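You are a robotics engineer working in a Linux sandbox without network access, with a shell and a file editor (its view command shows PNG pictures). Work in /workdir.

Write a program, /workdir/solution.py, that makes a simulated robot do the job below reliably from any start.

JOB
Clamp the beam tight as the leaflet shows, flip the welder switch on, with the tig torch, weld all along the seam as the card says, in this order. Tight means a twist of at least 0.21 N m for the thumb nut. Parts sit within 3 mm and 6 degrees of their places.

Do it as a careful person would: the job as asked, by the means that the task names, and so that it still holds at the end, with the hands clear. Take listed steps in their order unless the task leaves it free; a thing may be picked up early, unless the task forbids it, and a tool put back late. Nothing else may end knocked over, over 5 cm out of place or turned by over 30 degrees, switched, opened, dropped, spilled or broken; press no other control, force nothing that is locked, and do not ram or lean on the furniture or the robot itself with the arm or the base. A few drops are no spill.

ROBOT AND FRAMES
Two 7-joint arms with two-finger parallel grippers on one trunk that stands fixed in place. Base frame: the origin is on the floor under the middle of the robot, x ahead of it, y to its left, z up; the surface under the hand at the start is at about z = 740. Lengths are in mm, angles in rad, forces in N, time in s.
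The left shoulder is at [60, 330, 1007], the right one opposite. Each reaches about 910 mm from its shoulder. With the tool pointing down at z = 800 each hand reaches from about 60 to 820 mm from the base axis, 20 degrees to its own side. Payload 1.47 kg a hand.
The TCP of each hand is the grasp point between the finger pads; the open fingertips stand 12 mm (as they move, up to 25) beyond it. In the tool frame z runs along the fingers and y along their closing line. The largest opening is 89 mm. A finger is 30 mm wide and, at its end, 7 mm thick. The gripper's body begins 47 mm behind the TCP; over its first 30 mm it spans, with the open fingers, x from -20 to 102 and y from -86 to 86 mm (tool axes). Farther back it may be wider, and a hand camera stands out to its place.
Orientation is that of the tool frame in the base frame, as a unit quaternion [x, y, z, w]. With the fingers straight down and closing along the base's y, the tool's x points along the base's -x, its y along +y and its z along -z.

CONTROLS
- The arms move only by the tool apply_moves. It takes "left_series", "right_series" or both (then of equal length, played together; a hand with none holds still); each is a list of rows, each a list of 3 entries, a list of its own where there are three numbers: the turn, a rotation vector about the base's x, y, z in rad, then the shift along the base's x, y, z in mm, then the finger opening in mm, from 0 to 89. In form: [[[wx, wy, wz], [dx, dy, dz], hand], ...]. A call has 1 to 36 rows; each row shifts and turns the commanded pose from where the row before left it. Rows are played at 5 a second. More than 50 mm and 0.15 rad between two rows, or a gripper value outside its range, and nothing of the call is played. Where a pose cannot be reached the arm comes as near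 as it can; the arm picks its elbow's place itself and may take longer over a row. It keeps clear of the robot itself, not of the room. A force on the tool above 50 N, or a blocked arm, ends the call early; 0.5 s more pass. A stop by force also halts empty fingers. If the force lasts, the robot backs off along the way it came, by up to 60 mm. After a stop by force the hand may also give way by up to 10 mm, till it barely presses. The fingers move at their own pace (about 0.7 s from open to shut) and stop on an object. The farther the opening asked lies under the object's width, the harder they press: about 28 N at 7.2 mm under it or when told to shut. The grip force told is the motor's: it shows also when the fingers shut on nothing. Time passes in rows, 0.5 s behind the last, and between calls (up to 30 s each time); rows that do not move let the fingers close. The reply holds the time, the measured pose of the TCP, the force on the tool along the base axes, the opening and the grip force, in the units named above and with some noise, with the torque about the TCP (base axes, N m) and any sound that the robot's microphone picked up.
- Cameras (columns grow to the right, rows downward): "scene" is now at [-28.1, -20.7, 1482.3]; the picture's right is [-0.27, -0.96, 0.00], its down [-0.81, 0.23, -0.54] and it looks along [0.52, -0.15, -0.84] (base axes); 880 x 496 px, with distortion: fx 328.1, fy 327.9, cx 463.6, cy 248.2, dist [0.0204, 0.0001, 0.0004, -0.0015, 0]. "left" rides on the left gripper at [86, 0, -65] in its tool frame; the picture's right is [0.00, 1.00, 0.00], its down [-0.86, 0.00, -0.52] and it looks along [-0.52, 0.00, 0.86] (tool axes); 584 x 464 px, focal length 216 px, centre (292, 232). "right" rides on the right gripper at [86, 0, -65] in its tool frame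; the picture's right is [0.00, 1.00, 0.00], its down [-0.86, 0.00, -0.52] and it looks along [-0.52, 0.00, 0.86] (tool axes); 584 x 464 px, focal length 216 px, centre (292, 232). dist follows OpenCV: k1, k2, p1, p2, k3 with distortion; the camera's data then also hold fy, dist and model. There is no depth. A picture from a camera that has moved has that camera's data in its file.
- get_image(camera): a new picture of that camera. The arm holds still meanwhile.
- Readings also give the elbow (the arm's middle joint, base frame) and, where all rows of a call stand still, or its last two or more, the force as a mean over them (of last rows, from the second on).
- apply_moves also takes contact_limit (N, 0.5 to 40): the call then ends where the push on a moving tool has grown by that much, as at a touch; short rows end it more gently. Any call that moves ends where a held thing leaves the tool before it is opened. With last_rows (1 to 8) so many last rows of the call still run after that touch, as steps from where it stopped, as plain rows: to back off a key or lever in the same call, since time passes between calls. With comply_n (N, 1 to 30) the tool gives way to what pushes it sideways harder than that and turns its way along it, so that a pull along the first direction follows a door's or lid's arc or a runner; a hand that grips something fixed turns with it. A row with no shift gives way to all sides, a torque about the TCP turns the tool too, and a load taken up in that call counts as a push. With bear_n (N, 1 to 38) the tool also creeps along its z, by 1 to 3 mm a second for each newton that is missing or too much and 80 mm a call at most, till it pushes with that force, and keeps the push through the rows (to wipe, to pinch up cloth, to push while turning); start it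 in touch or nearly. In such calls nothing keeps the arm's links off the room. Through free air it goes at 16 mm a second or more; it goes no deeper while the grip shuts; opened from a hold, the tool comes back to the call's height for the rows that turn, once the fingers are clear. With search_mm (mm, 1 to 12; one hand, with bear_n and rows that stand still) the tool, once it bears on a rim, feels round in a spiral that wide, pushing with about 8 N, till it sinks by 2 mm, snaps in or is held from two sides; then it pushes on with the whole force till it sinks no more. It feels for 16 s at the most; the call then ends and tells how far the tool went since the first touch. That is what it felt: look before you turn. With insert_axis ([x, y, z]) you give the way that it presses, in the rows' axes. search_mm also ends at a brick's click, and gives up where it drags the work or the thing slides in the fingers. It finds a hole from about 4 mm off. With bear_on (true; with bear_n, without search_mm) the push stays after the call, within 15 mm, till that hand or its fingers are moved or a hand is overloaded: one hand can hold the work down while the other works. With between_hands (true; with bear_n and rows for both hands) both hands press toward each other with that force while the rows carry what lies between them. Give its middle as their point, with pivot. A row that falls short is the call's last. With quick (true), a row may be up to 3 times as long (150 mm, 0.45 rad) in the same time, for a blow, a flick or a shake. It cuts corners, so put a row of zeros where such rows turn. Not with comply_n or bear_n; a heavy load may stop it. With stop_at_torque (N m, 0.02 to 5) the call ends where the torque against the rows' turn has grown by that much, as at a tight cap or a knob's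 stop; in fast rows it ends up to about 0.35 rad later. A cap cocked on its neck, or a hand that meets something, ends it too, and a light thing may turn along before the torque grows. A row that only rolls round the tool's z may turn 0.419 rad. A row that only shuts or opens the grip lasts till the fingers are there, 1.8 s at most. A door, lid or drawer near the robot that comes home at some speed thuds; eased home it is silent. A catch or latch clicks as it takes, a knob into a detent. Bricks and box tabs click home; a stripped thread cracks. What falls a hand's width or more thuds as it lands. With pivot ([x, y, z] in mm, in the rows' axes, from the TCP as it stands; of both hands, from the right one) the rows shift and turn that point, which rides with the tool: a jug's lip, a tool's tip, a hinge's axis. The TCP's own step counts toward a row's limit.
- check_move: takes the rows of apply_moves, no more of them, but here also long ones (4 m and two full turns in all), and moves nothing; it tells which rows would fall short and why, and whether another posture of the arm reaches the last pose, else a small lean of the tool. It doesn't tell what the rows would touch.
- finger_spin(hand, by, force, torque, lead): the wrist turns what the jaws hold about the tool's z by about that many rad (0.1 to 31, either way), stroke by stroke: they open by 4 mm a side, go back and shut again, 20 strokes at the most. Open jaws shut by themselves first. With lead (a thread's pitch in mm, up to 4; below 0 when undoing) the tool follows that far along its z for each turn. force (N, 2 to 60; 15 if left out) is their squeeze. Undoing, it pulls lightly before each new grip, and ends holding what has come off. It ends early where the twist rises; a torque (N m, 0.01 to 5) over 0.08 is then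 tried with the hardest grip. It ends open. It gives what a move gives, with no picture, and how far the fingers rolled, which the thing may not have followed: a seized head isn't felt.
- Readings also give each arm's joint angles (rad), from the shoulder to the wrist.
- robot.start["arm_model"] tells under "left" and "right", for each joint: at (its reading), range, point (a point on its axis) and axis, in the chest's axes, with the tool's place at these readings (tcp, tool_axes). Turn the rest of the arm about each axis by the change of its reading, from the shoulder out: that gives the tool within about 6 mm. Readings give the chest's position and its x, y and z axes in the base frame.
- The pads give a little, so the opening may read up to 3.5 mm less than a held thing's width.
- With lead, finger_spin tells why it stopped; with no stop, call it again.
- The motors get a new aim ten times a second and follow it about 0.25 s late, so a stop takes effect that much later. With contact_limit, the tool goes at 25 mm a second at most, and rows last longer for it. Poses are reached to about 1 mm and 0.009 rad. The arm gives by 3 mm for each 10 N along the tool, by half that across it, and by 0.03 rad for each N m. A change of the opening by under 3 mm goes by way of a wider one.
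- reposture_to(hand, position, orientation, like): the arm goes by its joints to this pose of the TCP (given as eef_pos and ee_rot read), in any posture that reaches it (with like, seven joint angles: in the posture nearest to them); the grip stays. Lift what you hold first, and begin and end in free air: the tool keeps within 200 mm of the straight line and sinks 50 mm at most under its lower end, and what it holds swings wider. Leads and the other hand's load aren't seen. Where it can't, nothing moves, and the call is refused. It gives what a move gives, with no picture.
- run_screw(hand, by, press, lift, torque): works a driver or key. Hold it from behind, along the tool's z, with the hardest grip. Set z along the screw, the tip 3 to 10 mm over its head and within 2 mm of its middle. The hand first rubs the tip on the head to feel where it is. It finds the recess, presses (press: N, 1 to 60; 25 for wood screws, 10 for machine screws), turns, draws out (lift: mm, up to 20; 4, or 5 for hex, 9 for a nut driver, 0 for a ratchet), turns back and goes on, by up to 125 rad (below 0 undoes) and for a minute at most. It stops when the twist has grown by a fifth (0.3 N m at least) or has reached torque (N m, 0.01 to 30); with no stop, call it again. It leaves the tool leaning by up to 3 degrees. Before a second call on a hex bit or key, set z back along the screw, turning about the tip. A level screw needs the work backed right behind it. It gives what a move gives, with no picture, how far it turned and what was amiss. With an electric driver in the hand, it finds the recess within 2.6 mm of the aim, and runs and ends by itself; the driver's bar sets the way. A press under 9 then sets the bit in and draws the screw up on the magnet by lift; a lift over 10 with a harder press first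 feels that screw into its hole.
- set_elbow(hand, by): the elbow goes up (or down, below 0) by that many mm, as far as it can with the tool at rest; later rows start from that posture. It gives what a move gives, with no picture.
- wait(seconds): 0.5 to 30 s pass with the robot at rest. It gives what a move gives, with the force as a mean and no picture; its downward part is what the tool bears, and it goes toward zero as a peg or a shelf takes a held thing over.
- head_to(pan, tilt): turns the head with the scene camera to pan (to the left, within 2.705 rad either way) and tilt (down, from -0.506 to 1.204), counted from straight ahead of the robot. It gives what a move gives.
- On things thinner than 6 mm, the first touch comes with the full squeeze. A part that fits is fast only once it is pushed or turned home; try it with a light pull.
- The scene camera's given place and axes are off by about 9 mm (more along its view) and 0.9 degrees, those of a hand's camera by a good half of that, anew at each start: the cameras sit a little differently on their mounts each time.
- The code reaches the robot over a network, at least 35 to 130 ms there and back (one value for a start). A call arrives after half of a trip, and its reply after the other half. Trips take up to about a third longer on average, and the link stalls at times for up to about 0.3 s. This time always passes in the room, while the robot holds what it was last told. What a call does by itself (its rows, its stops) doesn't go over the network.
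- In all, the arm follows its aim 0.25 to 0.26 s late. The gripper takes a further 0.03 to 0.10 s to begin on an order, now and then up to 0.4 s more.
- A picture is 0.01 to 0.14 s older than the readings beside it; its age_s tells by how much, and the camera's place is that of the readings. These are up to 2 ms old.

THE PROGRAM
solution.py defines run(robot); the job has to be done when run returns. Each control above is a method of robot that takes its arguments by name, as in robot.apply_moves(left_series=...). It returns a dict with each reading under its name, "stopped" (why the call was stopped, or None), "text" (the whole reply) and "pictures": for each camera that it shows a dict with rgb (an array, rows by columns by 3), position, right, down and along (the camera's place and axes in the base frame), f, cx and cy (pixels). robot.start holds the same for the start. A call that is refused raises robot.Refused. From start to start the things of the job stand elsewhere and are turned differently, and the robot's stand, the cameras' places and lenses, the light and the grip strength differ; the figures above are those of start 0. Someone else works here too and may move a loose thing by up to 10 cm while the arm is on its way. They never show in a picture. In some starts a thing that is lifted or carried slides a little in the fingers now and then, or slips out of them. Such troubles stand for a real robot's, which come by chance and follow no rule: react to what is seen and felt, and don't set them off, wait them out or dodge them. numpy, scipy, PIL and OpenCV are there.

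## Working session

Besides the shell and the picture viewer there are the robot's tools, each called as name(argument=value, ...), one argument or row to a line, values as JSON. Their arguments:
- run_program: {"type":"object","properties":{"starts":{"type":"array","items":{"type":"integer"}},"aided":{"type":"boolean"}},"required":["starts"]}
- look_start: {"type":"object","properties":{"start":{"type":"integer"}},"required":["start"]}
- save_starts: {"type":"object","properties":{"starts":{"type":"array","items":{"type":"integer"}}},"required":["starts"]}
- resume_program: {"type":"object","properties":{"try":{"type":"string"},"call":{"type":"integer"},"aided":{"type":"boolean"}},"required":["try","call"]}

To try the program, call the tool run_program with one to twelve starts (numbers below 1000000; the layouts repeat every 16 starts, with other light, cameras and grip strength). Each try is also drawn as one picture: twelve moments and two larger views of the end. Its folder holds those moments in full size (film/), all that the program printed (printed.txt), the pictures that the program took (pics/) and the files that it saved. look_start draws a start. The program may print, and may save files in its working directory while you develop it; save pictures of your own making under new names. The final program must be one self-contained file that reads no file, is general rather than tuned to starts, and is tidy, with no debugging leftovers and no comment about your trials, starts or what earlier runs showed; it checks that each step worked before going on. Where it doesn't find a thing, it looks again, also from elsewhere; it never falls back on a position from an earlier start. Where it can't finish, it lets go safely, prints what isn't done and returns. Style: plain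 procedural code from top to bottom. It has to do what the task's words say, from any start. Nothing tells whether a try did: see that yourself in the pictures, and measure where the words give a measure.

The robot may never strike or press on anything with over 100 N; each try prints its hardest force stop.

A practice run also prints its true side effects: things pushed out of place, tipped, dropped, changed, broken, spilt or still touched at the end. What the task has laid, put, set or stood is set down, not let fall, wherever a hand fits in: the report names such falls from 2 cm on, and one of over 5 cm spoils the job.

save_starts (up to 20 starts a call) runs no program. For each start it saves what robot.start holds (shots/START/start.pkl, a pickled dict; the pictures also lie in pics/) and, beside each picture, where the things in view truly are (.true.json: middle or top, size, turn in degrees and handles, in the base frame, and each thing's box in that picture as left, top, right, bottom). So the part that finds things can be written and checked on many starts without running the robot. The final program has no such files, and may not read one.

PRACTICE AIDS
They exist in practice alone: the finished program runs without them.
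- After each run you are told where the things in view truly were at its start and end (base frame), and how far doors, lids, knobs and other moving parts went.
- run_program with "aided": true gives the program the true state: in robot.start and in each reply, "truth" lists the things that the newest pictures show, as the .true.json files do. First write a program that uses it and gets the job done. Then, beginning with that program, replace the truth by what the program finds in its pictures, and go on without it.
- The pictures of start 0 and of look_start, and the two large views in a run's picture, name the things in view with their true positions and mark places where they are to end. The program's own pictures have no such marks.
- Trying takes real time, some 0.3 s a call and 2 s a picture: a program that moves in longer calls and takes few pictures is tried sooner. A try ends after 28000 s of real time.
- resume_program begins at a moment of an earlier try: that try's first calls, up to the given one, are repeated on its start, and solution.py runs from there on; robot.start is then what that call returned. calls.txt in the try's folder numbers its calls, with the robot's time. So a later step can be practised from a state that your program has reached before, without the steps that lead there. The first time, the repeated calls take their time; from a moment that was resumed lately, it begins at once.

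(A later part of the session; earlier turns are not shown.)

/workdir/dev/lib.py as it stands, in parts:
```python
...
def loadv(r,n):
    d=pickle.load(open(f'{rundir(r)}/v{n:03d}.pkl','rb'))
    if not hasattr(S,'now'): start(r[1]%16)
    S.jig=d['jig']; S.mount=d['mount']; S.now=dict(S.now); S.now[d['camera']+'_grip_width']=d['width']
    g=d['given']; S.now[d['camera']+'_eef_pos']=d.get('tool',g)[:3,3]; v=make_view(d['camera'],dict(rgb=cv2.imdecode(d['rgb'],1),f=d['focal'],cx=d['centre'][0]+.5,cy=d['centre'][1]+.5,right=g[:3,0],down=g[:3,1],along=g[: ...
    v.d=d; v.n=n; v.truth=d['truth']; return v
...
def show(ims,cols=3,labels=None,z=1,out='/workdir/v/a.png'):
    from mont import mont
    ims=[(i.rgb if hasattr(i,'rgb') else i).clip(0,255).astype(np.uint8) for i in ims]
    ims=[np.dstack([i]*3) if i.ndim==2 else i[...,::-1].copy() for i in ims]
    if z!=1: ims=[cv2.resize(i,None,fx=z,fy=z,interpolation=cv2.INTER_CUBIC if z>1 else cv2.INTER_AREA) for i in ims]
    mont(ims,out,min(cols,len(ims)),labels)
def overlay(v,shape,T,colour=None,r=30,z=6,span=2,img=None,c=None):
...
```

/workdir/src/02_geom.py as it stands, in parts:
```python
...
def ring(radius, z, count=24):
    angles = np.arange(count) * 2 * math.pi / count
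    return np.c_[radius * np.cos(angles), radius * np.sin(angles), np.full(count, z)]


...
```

run_program(
  starts=[0,1,2,3,4,6,9,10,11,12,13,14],
  aided=true,
)

```text
start 0: the program ran to its end; ended at 615 s after 362 calls; force stops 0; side effects: none; picture: runs/013_start0/film.png
truly, at the start (base frame, mm): long box tube middle [343.0, -246.0, 752.0], turned -88.0 degrees; run-off piece middle [309.0, 51.0, 752.0], turned -35.0 degrees; clamp strap middle [584.0, 103.0, 747.0], turned -168.0 degrees; long box tube middle [416.0, -294.0, 752.0], turned 89.0 degrees; run-off piece middle [616.0, 285.0, 752.0], turned -124.0 degrees; clamp strap middle [355.0, 271.0, 747.0], turned 71.0 degrees; thumb nut middle [346.0, 121.0, 748.0], turned 21.0 degrees; thumb nut middle [496.0, 119.0, 748.0], turned 22.0 degrees; welder switch middle [450.0, -660.0, 791.0], turned to 0.0 degrees (shut 0.0, open 90.0); tig torch middle [424.0, -545.0, 804.0], turned 0.0 degrees; beam jig middle [515.0, -220.0, 772.0], turned -90.0 degrees
truly, at the end (base frame, mm): long box tube middle [528.0, -219.0, 764.0], turned -90.0 degrees; run-off piece middle [516.0, -434.0, 764.0], turned 0.0 degrees; clamp strap middle [558.0, -220.0, 784.0], turned 90.0 degrees; long box tube middle [503.0, -219.0, 764.0], turned 90.0 degrees; run-off piece middle [516.0, -6.0, 764.0], turned 180.0 degrees; clamp strap middle [473.0, -219.0, 784.0], turned 90.0 degrees; thumb nut middle [473.0, -220.0, 799.0], turned -30.0 degrees; thumb nut middle [557.0, -220.0, 799.0], turned -9.0 degrees; welder switch middle [450.0, -660.0, 791.0], turned to 90.0 degrees (shut 0.0, open 90.0); tig torch middle [421.0, -545.0, 804.0], turned 0.0 degrees; beam jig middle [515.0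, -220.0, 772.0], turned -90.0 degrees; brass bush middle [420.0, 680.0, 747.0], turned -90.0 degrees
truly, parts that move: welder switch turns from 0 (shut) to 90 (open) degrees: 0 at the start, 0 to 90 on the way, 90 at the end
Stopped because the torch isn't back in its rest. Not done: welding the seam.
END robot time 614.6 calls 362 views 50 real 1262 wall 17:01:53

start 1: the program ran to its end; ended at 725 s after 404 calls; force stops 0; side effects: none; picture: runs/013_start1/film.png
truly, at the start (base frame, mm): long box tube middle [273.0, 175.0, 752.0], turned -91.0 degrees; run-off piece middle [352.0, 465.0, 752.0], turned -64.0 degrees; clamp strap middle [344.0, 576.0, 747.0], turned -122.0 degrees; long box tube middle [331.0, 206.0, 752.0], turned -87.0 degrees; run-off piece middle [307.0, 691.0, 752.0], turned 109.0 degrees; clamp strap middle [582.0, 717.0, 747.0], turned -119.0 degrees; thumb nut middle [457.0, 540.0, 748.0], turned -122.0 degrees; thumb nut middle [617.0, 469.0, 748.0], turned 167.0 degrees; welder switch middle [400.0, -210.0, 791.0], turned to 0.0 degrees (shut 0.0, open 90.0); tig torch middle [374.0, -95.0, 804.0], turned 0.0 degrees; beam jig middle [465.0, 230.0, 772.0], turned -90.0 degrees; tig lead middle [625.0, -126.0, 755.0]
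truly, at the end (base frame, mm): long box tube middle [453.0, 231.0, 764.0], turned -90.0 degrees; run-off piece middle [465.0, 17.0, 764.0], turned 0.0 degrees; clamp strap middle [508.0, 231.0, 784.0], turned -90.0 degrees; long box tube middle [478.0, 231.0, 764.0], turned -90.0 degrees; run-off piece middle [464.0, 444.0, 764.0], turned -180.0 degrees; clamp strap middle [424.0, 231.0, 784.0], turned -90.0 degrees; thumb nut middle [423.0, 230.0, 799.0], turned -156.0 degrees; thumb nut middle [507.0, 230.0, 799.0], turned 133.0 degrees; welder switch middle [400.0, -210.0, 791.0], turned to 90.0 degrees (shut 0.0, open 90.0); tig torch middle [375.0, -96.0, 804.0], turned 0.0 degrees; beam jig middle [465.0, 230.0, 772.0], turned -90.0 degrees
truly, parts that move: welder switch turns from 0 (shut) to 90 (open) degrees: 0 at the start, 0 to 90 on the way, 90 at the end
The beam is clamped tight, the welder is on and the seam is welded.
END robot time 725.2 calls 404 views 63 real 1718 wall 17:10:40

start 2: the program ran to its end; ended at 605 s after 363 calls; force stops 0; side effects: none; picture: runs/013_start2/film.png
truly, at the start (base frame, mm): long box tube middle [318.0, -35.0, 752.0], turned -89.0 degrees; run-off piece middle [469.0, 365.0, 752.0], turned -96.0 degrees; clamp strap middle [346.0, 251.0, 747.0], turned 42.0 degrees; long box tube middle [389.0, -62.0, 752.0], turned -86.0 degrees; run-off piece middle [562.0, 270.0, 752.0], turned 153.0 degrees; clamp strap middle [475.0, 232.0, 747.0], turned 132.0 degrees; thumb nut middle [709.0, -73.0, 748.0], turned -123.0 degrees; thumb nut middle [626.0, 237.0, 748.0], turned -151.0 degrees; welder switch middle [450.0, -510.0, 791.0], turned to 0.0 degrees (shut 0.0, open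 90.0); tig torch middle [424.0, -395.0, 804.0], turned 0.0 degrees; beam jig middle [515.0, -70.0, 772.0], turned -90.0 degrees; tig lead middle [674.0, -426.0, 755.0]
truly, at the end (base frame, mm): long box tube middle [503.0, -69.0, 764.0], turned -90.0 degrees; run-off piece middle [516.0, 144.0, 764.0], turned 180.0 degrees; clamp strap middle [473.0, -70.0, 784.0], turned 90.0 degrees; long box tube middle [528.0, -69.0, 764.0], turned -90.0 degrees; run-off piece middle [515.0, -284.0, 764.0], turned 0.0 degrees; clamp strap middle [556.0, -70.0, 784.0], turned 90.0 degrees; thumb nut middle [473.0, -70.0, 799.0], turned -125.0 degrees; thumb nut middle [557.0, -70.0, 799.0], turned 179.0 degrees; welder switch middle [450.0, -510.0, 791.0], turned to 90.0 degrees (shut 0.0, open 90.0); tig torch middle [424.0, -395.0, 804.0], turned 0.0 degrees; beam jig middle [515.0, -70.0, 772.0], turned -90.0 degrees; lock cap middle [355.0, 790.0, 748.0], turned -90.0 degrees; brass bush middle [420.0, 830.0, 747.0], turned -90.0 degrees
truly, parts that move: welder switch turns from 0 (shut) to 90 (open) degrees: 0 at the start, 0 to 90 on the way, 90 at the end
Stopped because the switch won't turn to ON. Not done: switching the welder on, welding the seam.
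END robot time 604.5 calls 363 views 47 real 1314 wall 17:01:44

start 3: the program ran to its end; ended at 369 s after 208 calls; force stops 0; side effects: none; picture: runs/013_start3/film.png
truly, at the start (base frame, mm): long box tube middle [445.0, 58.0, 752.0], turned 89.0 degrees; run-off piece middle [672.0, 522.0, 752.0], turned 73.0 degrees; clamp strap middle [609.0, 449.0, 747.0], turned -126.0 degrees; long box tube middle [533.0, 73.0, 752.0], turned -83.0 degrees; run-off piece middle [539.0, 313.0, 752.0], turned 162.0 degrees; clamp strap middle [476.0, 566.0, 747.0], turned -144.0 degrees; thumb nut middle [470.0, 379.0, 748.0], turned 7.0 degrees; thumb nut middle [564.0, 535.0, 748.0], turned 113.0 degrees; welder switch middle [600.0, -310.0, 791.0], turned to 0.0 degrees (shut 0.0, open 90.0); tig torch middle [574.0, -195.0, 804.0], turned 0.0 degrees; beam jig middle [665.0, 130.0, 772.0], turned -90.0 degrees
truly, at the end (base frame, mm): long box tube middle [653.0, 129.0, 764.0], turned 90.0 degrees; run-off piece middle [666.0, 344.0, 764.0], turned 0.0 degrees; clamp strap middle [706.0, 130.0, 784.0], turned -91.0 degrees; long box tube middle [678.0, 131.0, 764.0], turned -90.0 degrees; run-off piece middle [665.0, -83.0, 764.0], turned 1.0 degrees; clamp strap middle [522.0, 451.0, 747.0], turned -157.0 degrees; thumb nut middle [470.0, 379.0, 748.0], turned 7.0 degrees; thumb nut middle [564.0, 535.0, 748.0], turned 113.0 degrees; welder switch middle [600.0, -310.0, 791.0], turned to 0.0 degrees (shut 0.0, open 90.0); tig torch middle [574.0, -195.0, 804.0], turned 0.0 degrees; beam jig middle [665.0, 130.0, 772.0], turned -90.0 degrees
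truly, parts that move: welder switch turns from 0 (shut) to 90 (open) degrees: 0 at the start, 0 to 0 on the way, 0 at the end
Stopped because a strap is out of reach. Not done: laying the parts in the jig, tightening the thumb nuts, switching the welder on, welding the seam.
END robot time 368.6 calls 208 views 33 real 783 wall 16:53:58

start 4: the program ran to its end; ended at 697 s after 373 calls; force stops 0; side effects: none; picture: runs/013_start4/film.png
truly, at the start (base frame, mm): long box tube middle [256.0, 81.0, 752.0], turned -99.0 degrees; run-off piece middle [555.0, 526.0, 752.0], turned -40.0 degrees; clamp strap middle [632.0, 214.0, 747.0], turned -180.0 degrees; long box tube middle [344.0, 156.0, 752.0], turned -88.0 degrees; run-off piece middle [291.0, 455.0, 752.0], turned -88.0 degrees; clamp strap middle [334.0, 621.0, 747.0], turned -11.0 degrees; thumb nut middle [363.0, 542.0, 748.0], turned 24.0 degrees; thumb nut middle [407.0, 452.0, 748.0], turned -134.0 degrees; welder switch middle [400.0, -310.0, 791.0], turned to 0.0 degrees (shut 0.0, open 90.0); tig torch middle [374.0, -195.0, 804.0], turned 0.0 degrees; beam jig middle [465.0, 130.0, 772.0], turned -90.0 degrees
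truly, at the end (base frame, mm): long box tube middle [453.0, 131.0, 764.0], turned -90.0 degrees; run-off piece middle [466.0, -83.0, 764.0], turned 0.0 degrees; clamp strap middle [507.0, 130.0, 784.0], turned -90.0 degrees; long box tube middle [478.0, 131.0, 764.0], turned -90.0 degrees; run-off piece middle [465.0, 344.0, 764.0], turned -180.0 degrees; clamp strap middle [424.0, 131.0, 784.0], turned -90.0 degrees; thumb nut middle [423.0, 130.0, 799.0], turned -25.0 degrees; thumb nut middle [507.0, 130.0, 799.0], turned -167.0 degrees; welder switch middle [400.0, -310.0, 791.0], turned to 90.0 degrees (shut 0.0, open 90.0); tig torch middle [373.0, -195.0, 804.0], turned 0.0 degrees; beam jig middle [465.0, 130.0, 772.0], turned -90.0 degrees
truly, parts that move: welder switch turns from 0 (shut) to 90 (open) degrees: 0 at the start, 0 to 90 on the way, 90 at the end
The beam is clamped tight, the welder is on and the seam is welded.
END robot time 697.3 calls 373 views 53 real 1685 wall 17:10:05

start 6: the program ran to its end; ended at 587 s after 363 calls; force stops 0; side effects: none; picture: runs/013_start6/film.png
truly, at the start (base frame, mm): long box tube middle [271.0, -44.0, 752.0], turned -96.0 degrees; run-off piece middle [541.0, 369.0, 752.0], turned -83.0 degrees; clamp strap middle [368.0, 301.0, 747.0], turned 137.0 degrees; long box tube middle [344.0, -2.0, 752.0], turned -93.0 degrees; run-off piece middle [345.0, 442.0, 752.0], turned 108.0 degrees; clamp strap middle [538.0, 294.0, 747.0], turned -39.0 degrees; thumb nut middle [344.0, 365.0, 748.0], turned -80.0 degrees; thumb nut middle [443.0, 377.0, 748.0], turned 73.0 degrees; welder switch middle [400.0, -460.0, 791.0], turned to 0.0 degrees (shut 0.0, open 90.0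); tig torch middle [374.0, -345.0, 804.0], turned 0.0 degrees; beam jig middle [465.0, -20.0, 772.0], turned -90.0 degrees
truly, at the end (base frame, mm): long box tube middle [453.0, -19.0, 764.0], turned -90.0 degrees; run-off piece middle [465.0, -233.0, 764.0], turned -180.0 degrees; clamp strap middle [423.0, -19.0, 784.0], turned 90.0 degrees; long box tube middle [478.0, -19.0, 764.0], turned -90.0 degrees; run-off piece middle [465.0, 194.0, 764.0], turned -180.0 degrees; clamp strap middle [508.0, -20.0, 784.0], turned -90.0 degrees; thumb nut middle [423.0, -20.0, 799.0], turned -113.0 degrees; thumb nut middle [507.0, -20.0, 799.0], turned 42.0 degrees; welder switch middle [400.0, -460.0, 791.0], turned to 90.0 degrees (shut 0.0, open 90.0); tig torch middle [375.0, -344.0, 804.0], turned 0.0 degrees; beam jig middle [465.0, -20.0, 772.0], turned -90.0 degrees; end plate middle [450.0, 845.0, 766.0], turned 0.0 degrees
truly, parts that move: welder switch turns from 0 (shut) to 90 (open) degrees: 0 at the start, 0 to 90 on the way, 90 at the end
The beam is clamped tight, the welder is on and the seam is welded.
END robot time 587.5 calls 363 views 53 real 1227 wall 17:02:35

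start 9: the program ran to its end; ended at 594 s after 362 calls; force stops 0; side effects: none; picture: runs/013_start9/film.png
truly, at the start (base frame, mm): long box tube middle [375.0, -10.0, 752.0], turned -84.0 degrees; run-off piece middle [410.0, 260.0, 752.0], turned -163.0 degrees; clamp strap middle [531.0, 338.0, 747.0], turned 141.0 degrees; long box tube middle [455.0, 17.0, 752.0], turned -89.0 degrees; run-off piece middle [452.0, 505.0, 752.0], turned -167.0 degrees; clamp strap middle [463.0, 324.0, 747.0], turned -125.0 degrees; thumb nut middle [601.0, 345.0, 748.0], turned -1.0 degrees; thumb nut middle [581.0, 425.0, 748.0], turned -123.0 degrees; welder switch middle [500.0, -410.0, 791.0], turned to 0.0 degrees (shut 0.0, open 90.0); tig torch middle [474.0, -295.0, 804.0], turned 0.0 degrees; beam jig middle [565.0, 30.0, 772.0], turned -90.0 degrees
truly, at the end (base frame, mm): long box tube middle [552.0, 31.0, 764.0], turned -90.0 degrees; run-off piece middle [566.0, -183.0, 764.0], turned 180.0 degrees; clamp strap middle [607.0, 30.0, 784.0], turned 90.0 degrees; long box tube middle [578.0, 31.0, 764.0], turned -90.0 degrees; run-off piece middle [565.0, 244.0, 764.0], turned -180.0 degrees; clamp strap middle [524.0, 30.0, 784.0], turned -90.0 degrees; thumb nut middle [607.0, 30.0, 799.0], turned -36.0 degrees; thumb nut middle [523.0, 30.0, 799.0], turned -153.0 degrees; welder switch middle [500.0, -410.0, 791.0], turned to 90.0 degrees (shut 0.0, open 90.0); tig torch middle [474.0, -295.0, 804.0], turned 0.0 degrees; beam jig middle [565.0, 30.0, 772.0], turned -90.0 degrees
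truly, parts that move: welder switch turns from 0 (shut) to 90 (open) degrees: 0 at the start, 0 to 90 on the way, 90 at the end
Stopped because the switch won't turn to ON. Not done: switching the welder on, welding the seam.
END robot time 594.0 calls 362 views 47 real 1226 wall 17:01:15

start 10: the program ran to its end; ended at 583 s after 359 calls; force stops 0; side effects: none; picture: runs/013_start10/film.png
truly, at the start (base frame, mm): long box tube middle [274.0, -21.0, 752.0], turned -84.0 degrees; run-off piece middle [447.0, 452.0, 752.0], turned -168.0 degrees; clamp strap middle [574.0, 266.0, 747.0], turned 159.0 degrees; long box tube middle [352.0, 56.0, 752.0], turned -87.0 degrees; run-off piece middle [259.0, 400.0, 752.0], turned -140.0 degrees; clamp strap middle [414.0, 360.0, 747.0], turned 134.0 degrees; thumb nut middle [543.0, 454.0, 748.0], turned 54.0 degrees; thumb nut middle [647.0, 102.0, 748.0], turned -61.0 degrees; welder switch middle [400.0, -410.0, 791.0], turned to 0.0 degrees (shut 0.0, open 90.0); tig torch middle [374.0, -295.0, 804.0], turned 0.0 degrees; beam jig middle [465.0, 30.0, 772.0], turned -90.0 degrees
truly, at the end (base frame, mm): long box tube middle [452.0, 31.0, 764.0], turned -90.0 degrees; run-off piece middle [464.0, -184.0, 764.0], turned -180.0 degrees; clamp strap middle [508.0, 30.0, 784.0], turned -90.0 degrees; long box tube middle [478.0, 31.0, 764.0], turned -90.0 degrees; run-off piece middle [465.0, 244.0, 764.0], turned 180.0 degrees; clamp strap middle [423.0, 30.0, 784.0], turned 90.0 degrees; thumb nut middle [423.0, 30.0, 799.0], turned 22.0 degrees; thumb nut middle [507.0, 30.0, 799.0], turned -110.0 degrees; welder switch middle [400.0, -410.0, 791.0], turned to 90.0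 degrees (shut 0.0, open 90.0); tig torch middle [375.0, -295.0, 804.0], turned 0.0 degrees; beam jig middle [465.0, 30.0, 772.0], turned -90.0 degrees
truly, parts that move: welder switch turns from 0 (shut) to 90 (open) degrees: 0 at the start, 0 to 90 on the way, 90 at the end
The beam is clamped tight, the welder is on and the seam is welded.
END robot time 583.3 calls 359 views 53 real 1320 wall 17:01:51

start 11: the program ran to its end; ended at 658 s after 368 calls; force stops 0; side effects: none; picture: runs/013_start11/film.png
truly, at the start (base frame, mm): long box tube middle [702.0, 121.0, 752.0], turned 90.0 degrees; run-off piece middle [375.0, 178.0, 752.0], turned 78.0 degrees; clamp strap middle [366.0, 405.0, 747.0], turned 90.0 degrees; long box tube middle [437.0, 144.0, 752.0], turned -93.0 degrees; run-off piece middle [396.0, 514.0, 752.0], turned 120.0 degrees; clamp strap middle [473.0, 479.0, 747.0], turned 76.0 degrees; thumb nut middle [467.0, 575.0, 748.0], turned -46.0 degrees; thumb nut middle [590.0, 436.0, 748.0], turned 118.0 degrees; welder switch middle [500.0, -310.0, 791.0], turned to 0.0 degrees (shut 0.0, open 90.0); tig torch middle [474.0, -195.0, 804.0], turned 0.0 degrees; beam jig middle [565.0, 130.0, 772.0], turned -90.0 degrees
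truly, at the end (base frame, mm): long box tube middle [578.0, 131.0, 764.0], turned 90.0 degrees; run-off piece middle [565.0, -83.0, 764.0], turned 0.0 degrees; clamp strap middle [522.0, 131.0, 784.0], turned 90.0 degrees; long box tube middle [552.0, 130.0, 764.0], turned -90.0 degrees; run-off piece middle [565.0, 344.0, 764.0], turned 180.0 degrees; clamp strap middle [606.0, 130.0, 784.0], turned 91.0 degrees; thumb nut middle [523.0, 130.0, 799.0], turned -76.0 degrees; thumb nut middle [607.0, 130.0, 799.0], turned 85.0 degrees; welder switch middle [500.0, -310.0, 791.0], turned to 90.0 degrees (shut 0.0, open 90.0); tig torch middle [475.0, -195.0, 804.0], turned 0.0 degrees; beam jig middle [565.0, 130.0, 772.0], turned -90.0 degrees
truly, parts that move: welder switch turns from 0 (shut) to 90 (open) degrees: 0 at the start, 0 to 90 on the way, 90 at the end
The beam is clamped tight, the welder is on and the seam is welded.
END robot time 657.9 calls 368 views 53 real 1670 wall 17:07:42

start 12: the program ran to its end; ended at 1100 s after 626 calls; force stops 0; side effects: none; picture: runs/013_start12/film.png
truly, at the start (base frame, mm): long box tube middle [588.0, -12.0, 752.0], turned 88.0 degrees; run-off piece middle [878.0, 197.0, 752.0], turned -51.0 degrees; clamp strap middle [698.0, 325.0, 747.0], turned -79.0 degrees; long box tube middle [648.0, 27.0, 752.0], turned -89.0 degrees; run-off piece middle [563.0, 380.0, 752.0], turned 138.0 degrees; clamp strap middle [580.0, 233.0, 747.0], turned -136.0 degrees; thumb nut middle [770.0, 317.0, 748.0], turned 113.0 degrees; thumb nut middle [617.0, 482.0, 748.0], turned 53.0 degrees; welder switch middle [700.0, -410.0, 791.0], turned to 0.0 degrees (shut 0.0, open 90.0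); tig torch middle [674.0, -295.0, 804.0], turned 0.0 degrees; beam jig middle [765.0, 30.0, 772.0], turned -90.0 degrees
truly, at the end (base frame, mm): long box tube middle [753.0, 31.0, 764.0], turned 90.0 degrees; run-off piece middle [766.0, 244.0, 764.0], turned 0.0 degrees; clamp strap middle [723.0, 31.0, 784.0], turned -90.0 degrees; long box tube middle [778.0, 31.0, 764.0], turned -90.0 degrees; run-off piece middle [766.0, -184.0, 764.0], turned 0.0 degrees; clamp strap middle [808.0, 30.0, 784.0], turned 90.0 degrees; thumb nut middle [807.0, 30.0, 799.0], turned 90.0 degrees; thumb nut middle [723.0, 30.0, 807.0], turned 52.0 degrees; welder switch middle [700.0, -410.0, 791.0], turned to 0.0 degrees (shut 0.0, open 90.0); tig torch middle [674.0, -295.0, 804.0], turned 0.0 degrees; beam jig middle [765.0, 30.0, 772.0], turned -90.0 degrees; weld card middle [1089.0, -30.0, 847.0], turned -90.0 degrees; tig lead middle [924.0, -326.0, 755.0]; leaflet middle [1074.0, 372.0, 873.0], turned -87.0 degrees
truly, parts that move: welder switch turns from 0 (shut) to 90 (open) degrees: 0 at the start, 0 to 0 on the way, 0 at the end
Traceback (most recent call last):
  File "solution.py", line 1498, in run
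    try: (globals().get('trial') or _run)(_Spy(robot))
         ~~~~~~~~~~~~~~~~~~~~~~~~~~~~~~~~^^^^^^^^^^^^^
  File "solution.py", line 1428, in run
    steps[0][1]()
    ~~~~~~~~~~~^^
  File "solution.py", line 1274, in tighten_nuts
    tighten(nut)
    ~~~~~~~^^^^^
  File "solution.py", line 1462, in g
    try: r = f(*a, **k)
             ~^^^^^^^^^
  File "solution.py", line 1267, in tighten
    play(hand, clockwise_arc(S.aim[hand], centre, -angle, pace) + [plan.source @ plan.grasp], turn_step=0.41)
    ~~~~^^^^^^^^^^^^^^^^^^^^^^^^^^^^^^^^^^^^^^^^^^^^^^^^^^^^^^^^^^^^^^^^^^^^^^^^^^^^^^^^^^^^^^^^^^^^^^^^^^^^^
  File "solution.py", line 184, in play
    command("apply_moves", **{hand + "_series": rows[first:first + 36]}, **options)
    ~~~~~~~^^^^^^^^^^^^^^^^^^^^^^^^^^^^^^^^^^^^^^^^^^^^^^^^^^^^^^^^^^^^^^^^^^^^^^^^
  File "solution.py", line 137, in command
    S.now = getattr(S.robot, name)(**arguments)
            ~~~~~~~~~~~~~~~~~~~~~~^^^^^^^^^^^^^
  File "solution.py", line 1481, in g
    if S.now['time'] > LIMIT: raise KeyError('time limit')
                              ^^^^^^^^^^^^^^^^^^^^^^^^^^^^
KeyError: 'time limit'

END robot time 1100.1 calls 627 views 48 real 2495 wall 17:22:26

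start 13: the program ran to its end; ended at 797 s after 523 calls; force stops 0; side effects: none; picture: runs/013_start13/film.png
truly, at the start (base frame, mm): long box tube middle [317.0, -187.0, 752.0], turned -89.0 degrees; run-off piece middle [368.0, 173.0, 752.0], turned 177.0 degrees; clamp strap middle [380.0, 372.0, 747.0], turned 68.0 degrees; long box tube middle [390.0, -164.0, 752.0], turned -90.0 degrees; run-off piece middle [589.0, 253.0, 752.0], turned -67.0 degrees; clamp strap middle [648.0, -22.0, 747.0], turned 12.0 degrees; thumb nut middle [601.0, 324.0, 748.0], turned 131.0 degrees; thumb nut middle [486.0, 372.0, 748.0], turned -53.0 degrees; welder switch middle [450.0, -560.0, 791.0], turned to 0.0 degrees (shut 0.0, open 90.0); tig torch middle [424.0, -445.0, 804.0], turned 0.0 degrees; beam jig middle [515.0, -120.0, 772.0], turned -90.0 degrees; tig lead middle [675.0, -476.0, 755.0]
truly, at the end (base frame, mm): long box tube middle [502.0, -119.0, 764.0], turned -90.0 degrees; run-off piece middle [515.0, -333.0, 764.0], turned -180.0 degrees; clamp strap middle [474.0, -120.0, 784.0], turned 90.0 degrees; long box tube middle [528.0, -119.0, 764.0], turned -90.0 degrees; run-off piece middle [516.0, 94.0, 764.0], turned 0.0 degrees; clamp strap middle [556.0, -119.0, 784.0], turned 90.0 degrees; thumb nut middle [581.0, 158.0, 748.0], turned 135.0 degrees; thumb nut middle [486.0, 372.0, 748.0], turned -53.0 degrees; welder switch middle [450.0, -560.0, 791.0], turned to 0.0 degrees (shut 0.0, open 90.0); tig torch middle [424.0, -445.0, 804.0], turned 0.0 degrees; beam jig middle [515.0, -120.0, 772.0], turned -90.0 degrees; lock cap middle [355.0, 740.0, 748.0], turned -90.0 degrees; brass bush middle [420.0, 780.0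, 747.0], turned -90.0 degrees
truly, parts that move: welder switch turns from 0 (shut) to 90 (open) degrees: 0 at the start, 0 to 0 on the way, 0 at the end
Stopped because a nut won't go into its place. Not done: laying the parts in the jig, tightening the thumb nuts, switching the welder on, welding the seam.
END robot time 796.6 calls 523 views 98 real 1670 wall 17:09:49

start 14: the program ran to its end; ended at 642 s after 411 calls; force stops 0; side effects: none; picture: runs/013_start14/film.png
truly, at the start (base frame, mm): long box tube middle [307.0, 86.0, 752.0], turned -89.0 degrees; run-off piece middle [332.0, 442.0, 752.0], turned -2.0 degrees; clamp strap middle [511.0, 416.0, 747.0], turned 105.0 degrees; long box tube middle [389.0, 31.0, 752.0], turned -86.0 degrees; run-off piece middle [370.0, 270.0, 752.0], turned 7.0 degrees; clamp strap middle [388.0, 381.0, 747.0], turned 94.0 degrees; thumb nut middle [469.0, 349.0, 748.0], turned -33.0 degrees; thumb nut middle [641.0, 369.0, 748.0], turned -132.0 degrees; welder switch middle [450.0, -410.0, 791.0], turned to 0.0 degrees (shut 0.0, open 90.0); tig torch middle [424.0, -295.0, 804.0], turned 0.0 degrees; beam jig middle [515.0, 30.0, 772.0], turned -90.0 degrees; tig lead middle [675.0, -326.0, 755.0]
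truly, at the end (base frame, mm): long box tube middle [503.0, 30.0, 764.0], turned -90.0 degrees; run-off piece middle [515.0, 244.0, 764.0], turned 0.0 degrees; clamp strap middle [557.0, 30.0, 784.0], turned 90.0 degrees; long box tube middle [528.0, 31.0, 764.0], turned -90.0 degrees; run-off piece middle [516.0, -183.0, 764.0], turned 0.0 degrees; clamp strap middle [474.0, 30.0, 784.0], turned 90.0 degrees; thumb nut middle [557.0, 30.0, 799.0], turned -65.0 degrees; thumb nut middle [473.0, 30.0, 799.0], turned -172.0 degrees; welder switch middle [450.0, -410.0, 791.0], turned to 90.0 degrees (shut 0.0, open 90.0); tig torch middle [424.0, -295.0, 804.0], turned 0.0 degrees; beam jig middle [515.0, 30.0, 772.0], turned -90.0 degrees
truly, parts that move: welder switch turns from 0 (shut) to 90 (open) degrees: 0 at the start, 0 to 90 on the way, 90 at the end
Stopped because the switch won't turn to ON. Not done: switching the welder on, welding the seam.
END robot time 642.0 calls 411 views 59 real 1418 wall 17:03:30
```

```bash
cd /workdir && dev/lg 13 6 170 | grep -v "turn_clockwise" | head -150
```

```text
  33.2  fit_mounts_and_jig [V3 V4 V5 V6 V7 V8] -> 0.20 
  38.1  find_switch [V3 V4 V5 V6 V7 V8 V9] -> <-64.5 -440.2 48.0|0.0> 
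  38.1  find_torch [V3 V4 V5 V6 V7 V8 V9] -> <-77.2 -324.8 76.0|179.9> 
  72.4  fit_mounts_and_jig [V3 V4 V5 V6 V7 V8 V9 V10 V11 ..] -> 0.22 
  77.3  find_pair [V3 V4 V5 V6 V7 V8 V9 V10 V11 ..] nut -> [<-120.9 384.7 8.5|0.0> <-21.8 397.4 8.5|0.0>] 
  77.3  find_pair [V3 V4 V5 V6 V7 V8 V9 V10 V11 ..] strap -> [<73.5 313.8 7.0|51.2> <-96.8 321.1 7.0|46.6>] 
  77.3  find_pair [V3 V4 V5 V6 V7 V8 V9 V10 V11 ..] run-off piece -> [<-119.4 461.9 12.5|108.6> <76.3 389.1 12.5|97.0>] (cpu 3.7)
  77.3  find_pair [V3 V4 V5 V6 V7 V8 V9 V10 V11 ..] tube -> [<-120.5 17.7 12.5|87.5> <-192.3 -23.2 12.5|84.3>] 
  77.3  plan_next_move {run-off piece <76.3 389.1 12.5|97.0>} <0.0 -213.4 24.5|0.0> ->  
  95.4   close_on  -> True 
  95.4  take  -> True 
 102.5  carry  <0.0 -213.4 24.5|-180.0> -> True 
 103.6   fit_in_hand  V19 -> [<1.7 0.2 30.7|-0.2 0.0 11.9> 0.94] 
 103.6  sits_well  -> True 
 107.7    #70 r11 CONTACT F [-0.6, -0.3, 1.2] T [-0.01, -0.03, 0.01] w 25.1 at [  -1.84 -211.43   53.5 ]
 107.7   lower  17 2.50 -> True 
 110.3   #72 r5 CONTACT F [-0.7, 1.4, -0.5] T [0.04, 0.07, -0.02] w 24.8 at [  -1.74 -213.83   54.2 ]
 111.9   #73 r4 CONTACT F [1.0, 0.5, 1.2] T [0.01, -0.03, 0.0] w 24.8 at [  -2.54 -213.73   53.1 ]
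 111.9  seat  -> True 
 115.3  lies_home  <0.0 -213.4 24.5|0.0> -> True 
 115.3  plan_next_move {run-off piece <-119.4 461.9 12.5|108.6>} <0.0 213.4 24.5|0.0> ->  
 128.8   close_on  -> True 
 128.8  take  -> True 
 133.0  carry  <0.0 213.4 24.5|-180.0> -> True 
 134.1   fit_in_hand  V23 -> [<-1.5 0.2 28.1|-0.2 -0.0 -0.4> 0.99] 
 134.1  sits_well  -> True 
 138.1    #93 r12 CONTACT F [1.0, 0.0, 0.5] T [-0.02, 0.03, -0.03] w 24.8 at [ -0.14 211.77  51.4 ]
 138.1   lower  17 2.50 -> True 
 140.7   #95 r5 CONTACT F [0.4, -0.9, -0.3] T [-0.01, -0.01, -0.04] w 24.8 at [ -0.24 213.57  52.5 ]
 142.0   #96 r3 CONTACT F [0.3, -0.1, -0.2] T [-0.01, -0.02, 0.02] w 24.8 at [ -0.24 213.57  51.5 ]
 142.0  seat  -> True 
 145.5  lies_home  <0.0 213.4 24.5|0.0> -> True 
 145.5  plan_next_move {tube <-120.5 17.7 12.5|87.5>} <13.0 0.0 24.5|90.0> ->  
 156.9   close_on  -> True 
 156.9  take  -> True 
 159.8  carry  <13.0 0.0 24.5|90.0> -> True 
 164.2   mean_load left 4 -> [[ 0.15 -0.38 -3.43]
 [-0.09  0.01  0.01]] 
 164.2  sits_well  -> True 
 168.9   #114 r12 CONTACT F [-0.3, -0.6, -3.3] T [-0.04, -0.01, -0.01] w 25.1 at [ 10.26 -19.93  83.  ]
 173.6   #116 r8 CONTACT F [-1.2, -0.4, -3.8] T [-0.07, -0.05, 0.0] w 25.1 at [ 13.36 -23.33  57.5 ]
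 176.4   #118 r7 CONTACT F [-0.4, 0.2, -4.7] T [-0.1, -0.01, -0.02] w 25.1 at [ 12.96 -23.63  53.1 ]
 176.4  seat  -> True 
 184.6   #123 r15 CONTACT F [-0.1, -1.0, 0.0] T [0.02, 0.01, -0.01] w 0.9 at [ 13.56 -24.73  63.7 ]
 186.0  lies_home  <13.0 0.0 24.5|90.0> -> True 
 186.0  plan_next_move {tube <-192.3 -23.2 12.5|84.3>} <-12.4 0.0 36.5|90.0> ->  
 194.6   close_on  -> True 
 194.6  take  -> True 
 198.2  carry  <-12.4 0.0 36.5|90.0> -> True 
 202.6   mean_load left 4 -> [[-0.25 -0.33 -3.83]
 [-0.11  0.01  0.  ]] 
 202.6  sits_well  -> True 
 208.2   #136 r12 CONTACT F [-0.6, -0.9, -2.9] T [-0.1, 0.01, -0.07] w 24.8 at [-15.74 -20.53  82.5 ]
 212.7   #138 r8 CONTACT F [0.0, 0.3, -4.0] T [-0.11, -0.01, -0.03] w 24.8 at [-11.84 -24.33  69.2 ]
 215.5   #140 r7 CONTACT F [-1.3, 0.2, -2.7] T [-0.11, -0.04, -0.07] w 24.8 at [-12.04 -24.53  64.3 ]
 215.5  seat  -> True 
 223.3   #145 r14 CONTACT F [-1.1, 0.6, 1.3] T [-0.01, 0.04, -0.01] w 1.3 at [-13.14 -25.43  63.7 ]
 224.7  lies_home  <-12.4 0.0 24.5|90.0> -> True 
 224.7  plan_next_move {strap <73.5 313.8 7.0|51.2>} <42.0 0.0 44.0|0.0> ->  
 238.1   close_on  -> True 
 238.1  take  -> True 
 242.6  carry  <42.0 0.0 44.0|-180.0> -> True 
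 243.7   fit_in_hand  V27 -> [<4.0 0.1 21.5|-0.1 -0.0 -0.2> 0.96] 
 243.7  sits_well  -> True 
 247.8    #162 r12 CONTACT F [-0.3, -0.5, 0.4] T [-0.02, 0.02, -0.01] w 24.1 at [37.66  0.57 78.8 ]
 252.7    #163 ['the left tool went since the first touch: [-0.4, -0.2, -14.0]', 'stopped in row 2 (left hand): it sank and bears again, or is held from two sides F [-0.5
 254.9    #165 r4 CONTACT F [-0.4, 0.1, -0.3] T [-0.02, 0.02, -0.01] w 24.1 at [37.66  0.17 64.8 ]
 254.9   lower  31.00 2.50 -> True 
 254.9  seat  -> True 
 258.8  lies_home  <42.0 0.0 44.0|0.0> -> True 
 258.8  plan_next_move {strap <-96.8 321.1 7.0|46.6>} <-42.0 0.0 44.0|0.0> ->  
 269.8   close_on  -> True 
 269.8  take  -> True 
 274.3  carry  <-42.0 0.0 44.0|-180.0> -> True 
 275.4   fit_in_hand  V31 -> [<-3.7 0.2 23.9|0.0 0.0 -7.7> 0.92] 
 275.4  sits_well  -> True 
 281.0    #183 r19 CONTACT F [-0.1, 0.3, 0.4] T [0.0, 0.06, 0.04] w 24.1 at [-39.54   0.37  66.7 ]
 281.0   lower  31.00 2.50 -> True 
 281.0  seat  -> True 
 284.5  lies_home  <-42.0 0.0 44.0|0.0> -> True 
 284.5  plan_next_move {nut <-21.8 397.4 8.5|0.0>} <42.0 0.0 66.5|0.0> ->  
 296.8   close_on  -> True 
 296.8  take  -> True 
 301.8  carry  <42.0 0.0 66.5|150.0> -> True 
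 302.9   fit_in_hand  V35 -> [<-3.2 0.1 21.5|-0.0 0.0 0.6> 0.72] 
 302.9  sits_well  -> True 
 306.0    #203 r7 CONTACT F [1.4, -0.1, 0.3] T [-0.02, 0.04, -0.02] w 27.4 at [41.76 -0.13 86.1 ]
 306.0   lower  10.00 2.50 -> True 
 306.0  seat  -> True 
 309.5  lies_home  <42.0 0.0 66.5|0.0> -> True 
 309.5  plan_next_move {nut <-120.9 384.7 8.5|0.0>} <-42.0 0.0 66.5|0.0> ->  
 322.6   close_on  -> True 
 322.6  take  -> True 
 327.6  carry  <-42.0 0.0 66.5|-150.0> -> True 
 328.7   fit_in_hand  V39 -> [<-4.9 0.1 23.1|0.0 0.0 -9.6> 0.91] 
 328.7  sits_well  -> True 
 332.0    #223 r8 CONTACT F [-0.2, -1.5, 0.8] T [0.0, -0.01, -0.03] w 28.0 at [-40.44   0.97  88.7 ]
 332.0   lower  10.00 2.50 -> True 
 332.0  seat  -> True 
 335.4  lies_home  <-42.0 0.0 66.5|0.0> -> True 
 335.4   plan_strokes {nut <-42.0 0.0 66.5|0.0>} ->  
 344.6   close_on  -> True 
 402.6    #258 r14 TORQUE F [0.0, -0.3, 0.8] T [-0.06, 0.09, -0.12] w 27.3 at [-41.54  -0.03  77.1 ] q [-0.13  0.54  0.96  2.06 -0.6   0.84 -1.75]
 413.4    #262 r14 TORQUE F [-0.7, 1.2, 1.6] T [0.07, -0.06, -0.06] w 27.4 at [-42.04   0.57  78.4 ] q [ 0.57  0.33  0.2   2.09 -0.1   0.74  2.3 ]
 417.7    #266 r3 TORQUE F [0.2, 0.2, 1.1] T [-0.01, -0.02, -0.19] w 27.6 at [-41.94  -0.63  78.4 ] q [ 0.64  0.33  0.13  2.09 -0.06  0.74  2.73]
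 420.1  tighten {nut <-42.0 -0.6 59.2|-69.9 0.2 -0.1>} -> None 
 420.1   plan_strokes {nut <42.0 0.0 66.5|0.0>} ->  
 428.1   close_on  -> True 
 493.8    #303 r4 TORQUE F [1.2, 0.1, -0.1] T [0.01, -0.04, -0.09] w 28.2 at [41.96  0.27 77.5 ] q [ 0.49  0.51  0.2   1.81 -0.14  0.84  1.88]
 503.4    #307 r12 TORQUE F [0.7, 0.1, 0.0] T [-0.03, -0.04, -0.13] w 27.7 at [41.86 -0.13 78.4 ] q [ 0.56  0.5   0.12  1.81 -0.07  0.83  2.23]
 511.4    #311 r14 TORQUE F [1.0, -0.2, 0.3] T [-0.13, -0.02, -0.07] w 27.5 at [42.06  0.67 77.9 ] q [ 0.56  0.5   0.11  1.81 -0.07  0.83  2.18]
 514.0  tighten {nut <42.1 0.6 58.7|-95.9 -0.1 0.1>} -> None 
 514.0  plan_next_move {switch <-65.0 -440.2 58.0|0.0>} <-65.0 -440.2 58.0|0.0> ->  
 525.2  switch_heading V43 -> 0.81 
 531.5  close_on  -> True 
 538.9   #325 ['heard: click', 'stopped in row 35 (right hand): TORQUE F [-0.1, 0.4, 0.5] T [-0.13, -0.02, 0.01] w 12.1 at [ -65.24 -439.93   76.7 ] q [-0.32 -0.07 -0.04 
 544.6  switch_heading V44 -> -0.79 
 544.6  plan_weld ->  
 554.1   close_on  -> True 
 554.1  take  -> True 
 559.2   carry  <0.4 91.0 101.3|90.0> -> True 
 560.3    fit_in_hand  V47 -> [<-3.5 0.0 18.9|-0.2> 0.77] 
 560.3   sits_well  -> False 
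 560.3  run_bead  198.50 -200.50 -> None 
 565.0   carry  <-78.1 -325.1 76.0|180.0> -> True 
 566.1    fit_in_hand  V48 -> [<-2.7 0.0 17.0|-0.2 0.0 0.8> 0.50] 
 566.1   sits_well  -> True 
 569.9    #348 r11 CONTACT F [0.8, -0.2, -1.3] T [-0.01, -0.06, -0.02] w 20.3 at [ -77.34 -324.33   91.8 ]
 569.9   lower  16 3 -> True 
 573.4  put_torch_back  -> None 
 582.3  unwelded_stretches -> [] 
```

View /workdir/runs/013_start6/film.png

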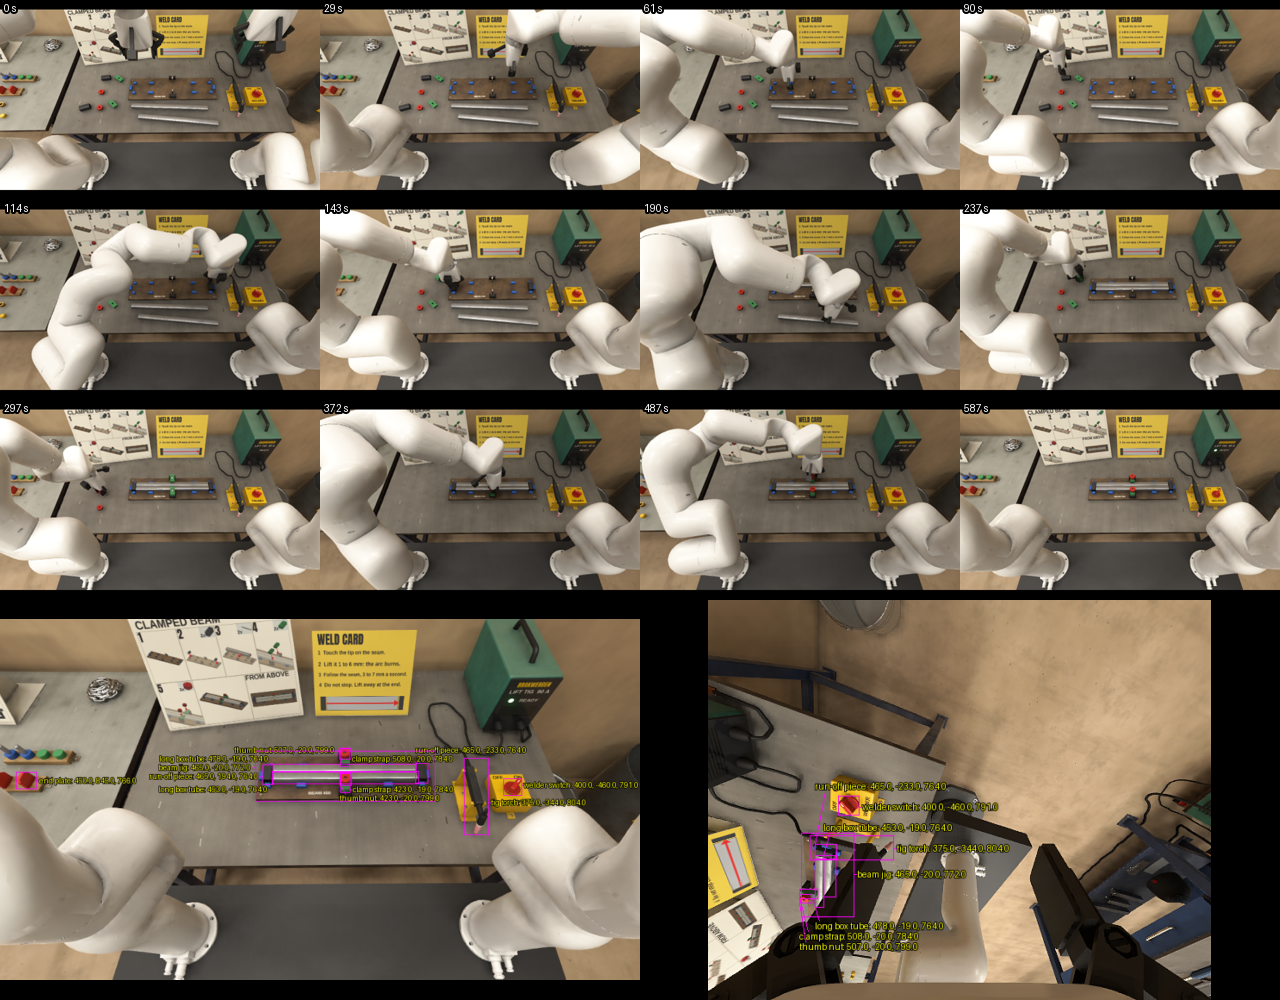

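```bash
cd /workdir; for s in 0 1 4 10 11; do echo "== $s"; dev/lg 13 $s 150 | sed -n '/plan_weld/,$p'; done; for s in 2 9 14; do echo "== $s"; dev/lg 13 $s 150 | sed -n '/plan_next_move {switch/,$p'; done
```

```text
== 0
 583.9  plan_weld ->  
 594.4   close_on  -> True 
 594.4  take  -> True 
 599.5   carry  <0.4 91.0 101.3|90.0> -> True 
 600.6    fit_in_hand  V47 -> [<-4.1 0.2 18.6|-0.2 -0.0 -0.3> 0.75] 
 600.6   sits_well  -> False 
 600.6  run_bead  198.50 -200.50 -> None 
 605.5   carry  <-78.0 -325.2 76.0|179.9> -> True 
 606.6    fit_in_hand  V48 -> [<-4.2 0.3 18.1|-0.1 -0.0 -0.7> 0.77] 
 606.6   sits_well  -> False 
== 1
 607.0  plan_weld ->  
 615.9   close_on  -> True 
 615.9  take  -> True 
 620.7   carry  <0.4 91.0 101.3|90.0> -> True 
 622.0    fit_in_hand  V57 -> [<-3.1 0.1 18.4|-0.0> 0.77] 
 622.0   sits_well  -> True 
 628.6   #382 r24 CONTACT F [0.0, 0.0, -1.5] T [0.01, -0.03, 0.06] w 19.9 at [  0.15  90.02 107.6 ]
 699.0  run_bead  198.50 -200.50 -> None 
 702.9   carry  <-77.6 -325.1 76.0|180.0> -> True 
 704.0    fit_in_hand  V58 -> [<-3.1 0.1 18.3|0.0 0.0 -0.0> 0.69] 
 704.0   sits_well  -> True 
 708.1    #389 r11 CONTACT F [0.3, -0.9, 0.3] T [0.0, -0.03, -0.03] w 19.9 at [ -76.65 -325.48   91.8 ]
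 708.1   lower  16 3 -> True 
 711.6  put_torch_back  -> None 
 720.7  unwelded_stretches -> [] 
== 4
 571.7  plan_weld ->  
 580.6   close_on  -> True 
 580.6  take  -> True 
 585.5   carry  <0.4 91.0 101.3|90.0> -> True 
 586.6    fit_in_hand  V47 -> [<-5.7 -0.1 19.6|0.0 0.0 -9.3> 0.70] 
 586.6   sits_well  -> True 
 593.0   #347 r23 CONTACT F [0.0, 0.0, -2.4] T [0.02, 0.0, 0.05] w 20.1 at [  0.09  87.88 109.2 ]
 662.5  run_bead  198.50 -200.50 -> None 
 666.8   carry  <-76.7 -325.0 76.0|-179.9> -> True 
 667.8    fit_in_hand  V48 -> [<-5.8 -0.0 19.6|0.1 0.0 -9.1> 0.70] 
 667.8   sits_well  -> True 
 672.0    #354 r11 CONTACT F [0.0, -0.9, -0.5] T [-0.03, -0.13, 0.07] w 20.1 at [ -74.51 -325.22   93.  ]
 672.0   lower  16 3 -> True 
 675.4  put_torch_back  -> None 
 692.5  unwelded_stretches -> [] 
== 10
 540.4  plan_weld ->  
 549.6   close_on  -> True 
 549.6  take  -> True 
 554.4   carry  <0.4 91.0 101.3|90.0> -> True 
 555.5    fit_in_hand  V47 -> [<-4.1 -0.2 19.0|0.0 0.0 -0.3> 0.72] 
 555.5   sits_well  -> False 
 555.5  run_bead  198.50 -200.50 -> None 
 560.2   carry  <-78.3 -325.0 76.0|179.9> -> True 
 561.3    fit_in_hand  V48 -> [<-3.7 -0.1 17.5|0.1 -0.0 0.5> 0.57] 
 561.3   sits_well  -> True 
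 565.3    #344 r11 CONTACT F [0.0, 0.8, 1.7] T [0.04, 0.08, 0.04] w 19.7 at [ -77.36 -324.97   91.8 ]
 565.3   lower  16 3 -> True 
 568.8  put_torch_back  -> None 
 577.9  unwelded_stretches -> [] 
== 11
 532.5  plan_weld ->  
 540.8   close_on  -> True 
 540.8  take  -> True 
 546.0   carry  <0.4 86.4 91.7|90.0 -5.0 -0.0> -> True 
 547.1    fit_in_hand  V47 -> [<-5.6 0.4 18.1|0.5 0.2 -17.1> 0.57] 
 547.1   sits_well  -> True 
 553.3   #342 r21 CONTACT F [1.1, 0.4, -1.1] T [-0.04, 0.01, 0.08] w 19.9 at [  0.7   79.88 101.4 ]
 622.8  run_bead  198.50 -200.50 -> None 
 627.8   carry  <-77.5 -324.8 76.0|-179.9> -> True 
 628.9    fit_in_hand  V48 -> [<-5.5 -0.0 18.2|-0.3 -0.1 -16.9> 0.53] 
 628.9   sits_well  -> True 
 632.9    #349 r11 CONTACT F [0.5, 0.7, 0.5] T [-0.01, 0.06, -0.01] w 19.9 at [ -72.   -325.32   94.3 ]
 632.9   lower  16 3 -> True 
 636.2  put_torch_back  -> None 
 653.9  unwelded_stretches -> [] 
== 2
 530.8  plan_next_move {switch <-64.7 -439.9 58.0|0.0>} <-64.7 -439.9 58.0|0.0> ->  
 543.7  switch_heading V43 -> 0.82 
 549.8  close_on  -> True 
 557.4   #332 ['heard: click', 'stopped in row 35 (right hand): TORQUE F [-0.9, -0.6, 0.0] T [-0.07, 0.11, 0.08] w 12.2 at [ -64.85 -439.83   76.5 ] q
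 557.4  turn_clockwise right [ 450.41 -509.93  798.  ] 1.72 0.05 0.30 -> 1.60 
 562.7  switch_heading V44 -> -1.44 
 572.6  close_on  -> False 
 576.5  switch_heading V45 -> -1.41 
 586.6  close_on  -> False 
 590.5  switch_heading V46 -> -1.54 
 600.7  close_on  -> False 
== 9
 524.9  plan_next_move {switch <-64.9 -439.9 58.0|0.0>} <-64.9 -439.9 58.0|0.0> ->  
 536.9  switch_heading V43 -> 0.83 
 543.0  close_on  -> True 
 550.5   #331 ['heard: click', 'stopped in row 35 (right hand): TORQUE F [-1.8, -0.5, 0.6] T [-0.27, -0.28, 0.12] w 11.8 at [ -64.36 -440.02   76.5 ] 
 550.5  turn_clockwise right [ 500.22 -409.86  798.  ] 1.73 0.05 0.30 -> 1.62 
 555.8  switch_heading V44 -> -0.98 
 564.6  close_on  -> False 
 567.9  switch_heading V45 -> -1.23 
 576.9  close_on  -> False 
 580.6  switch_heading V46 -> -1.07 
 590.1  close_on  -> False 
== 14
 571.2  plan_next_move {switch <-65.0 -439.9 58.0|0.0>} <-65.0 -439.9 58.0|0.0> ->  
 581.3  switch_heading V55 -> 0.78 
 587.4  close_on  -> True 
 594.5   #378 ['heard: click', 'stopped in row 34 (right hand): TORQUE F [-0.2, -0.9, 1.8] T [0.3, 0.35, 0.18] w 11.7 at [ -64.81 -439.95   77.2 ] q [
 594.5  turn_clockwise right [ 450.12 -409.7   798.  ] 1.69 0.05 0.30 -> 1.57 
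 599.9  switch_heading V56 -> -1.42 
 609.6  close_on  -> False 
 613.5  switch_heading V57 -> -1.62 
 623.2  close_on  -> False 
 628.7  switch_heading V58 -> -1.53 
 638.2  close_on  -> False 
```

```bash
cd /workdir/dev && cat > t.py <<'E'
from lib import *
ims=[];lab=[]
for s,ns in ((2,(43,44)),(9,(43,44)),(14,(55,56)),(6,(43,44))):
    for n in ns:
        v=loadv((13,s),n); sw=[p for p in v.d['parts'] if p['kind']=='switch'][0]['pose']
        P=ring(11,10,40)
        ims.append(overlay(v,(P,P[:,:2]),sw,r=55,z=3)); lab.append(f'{s} {n}')
show(ims,4,lab)
E
python3 t.py
```

```text
(no output)
```

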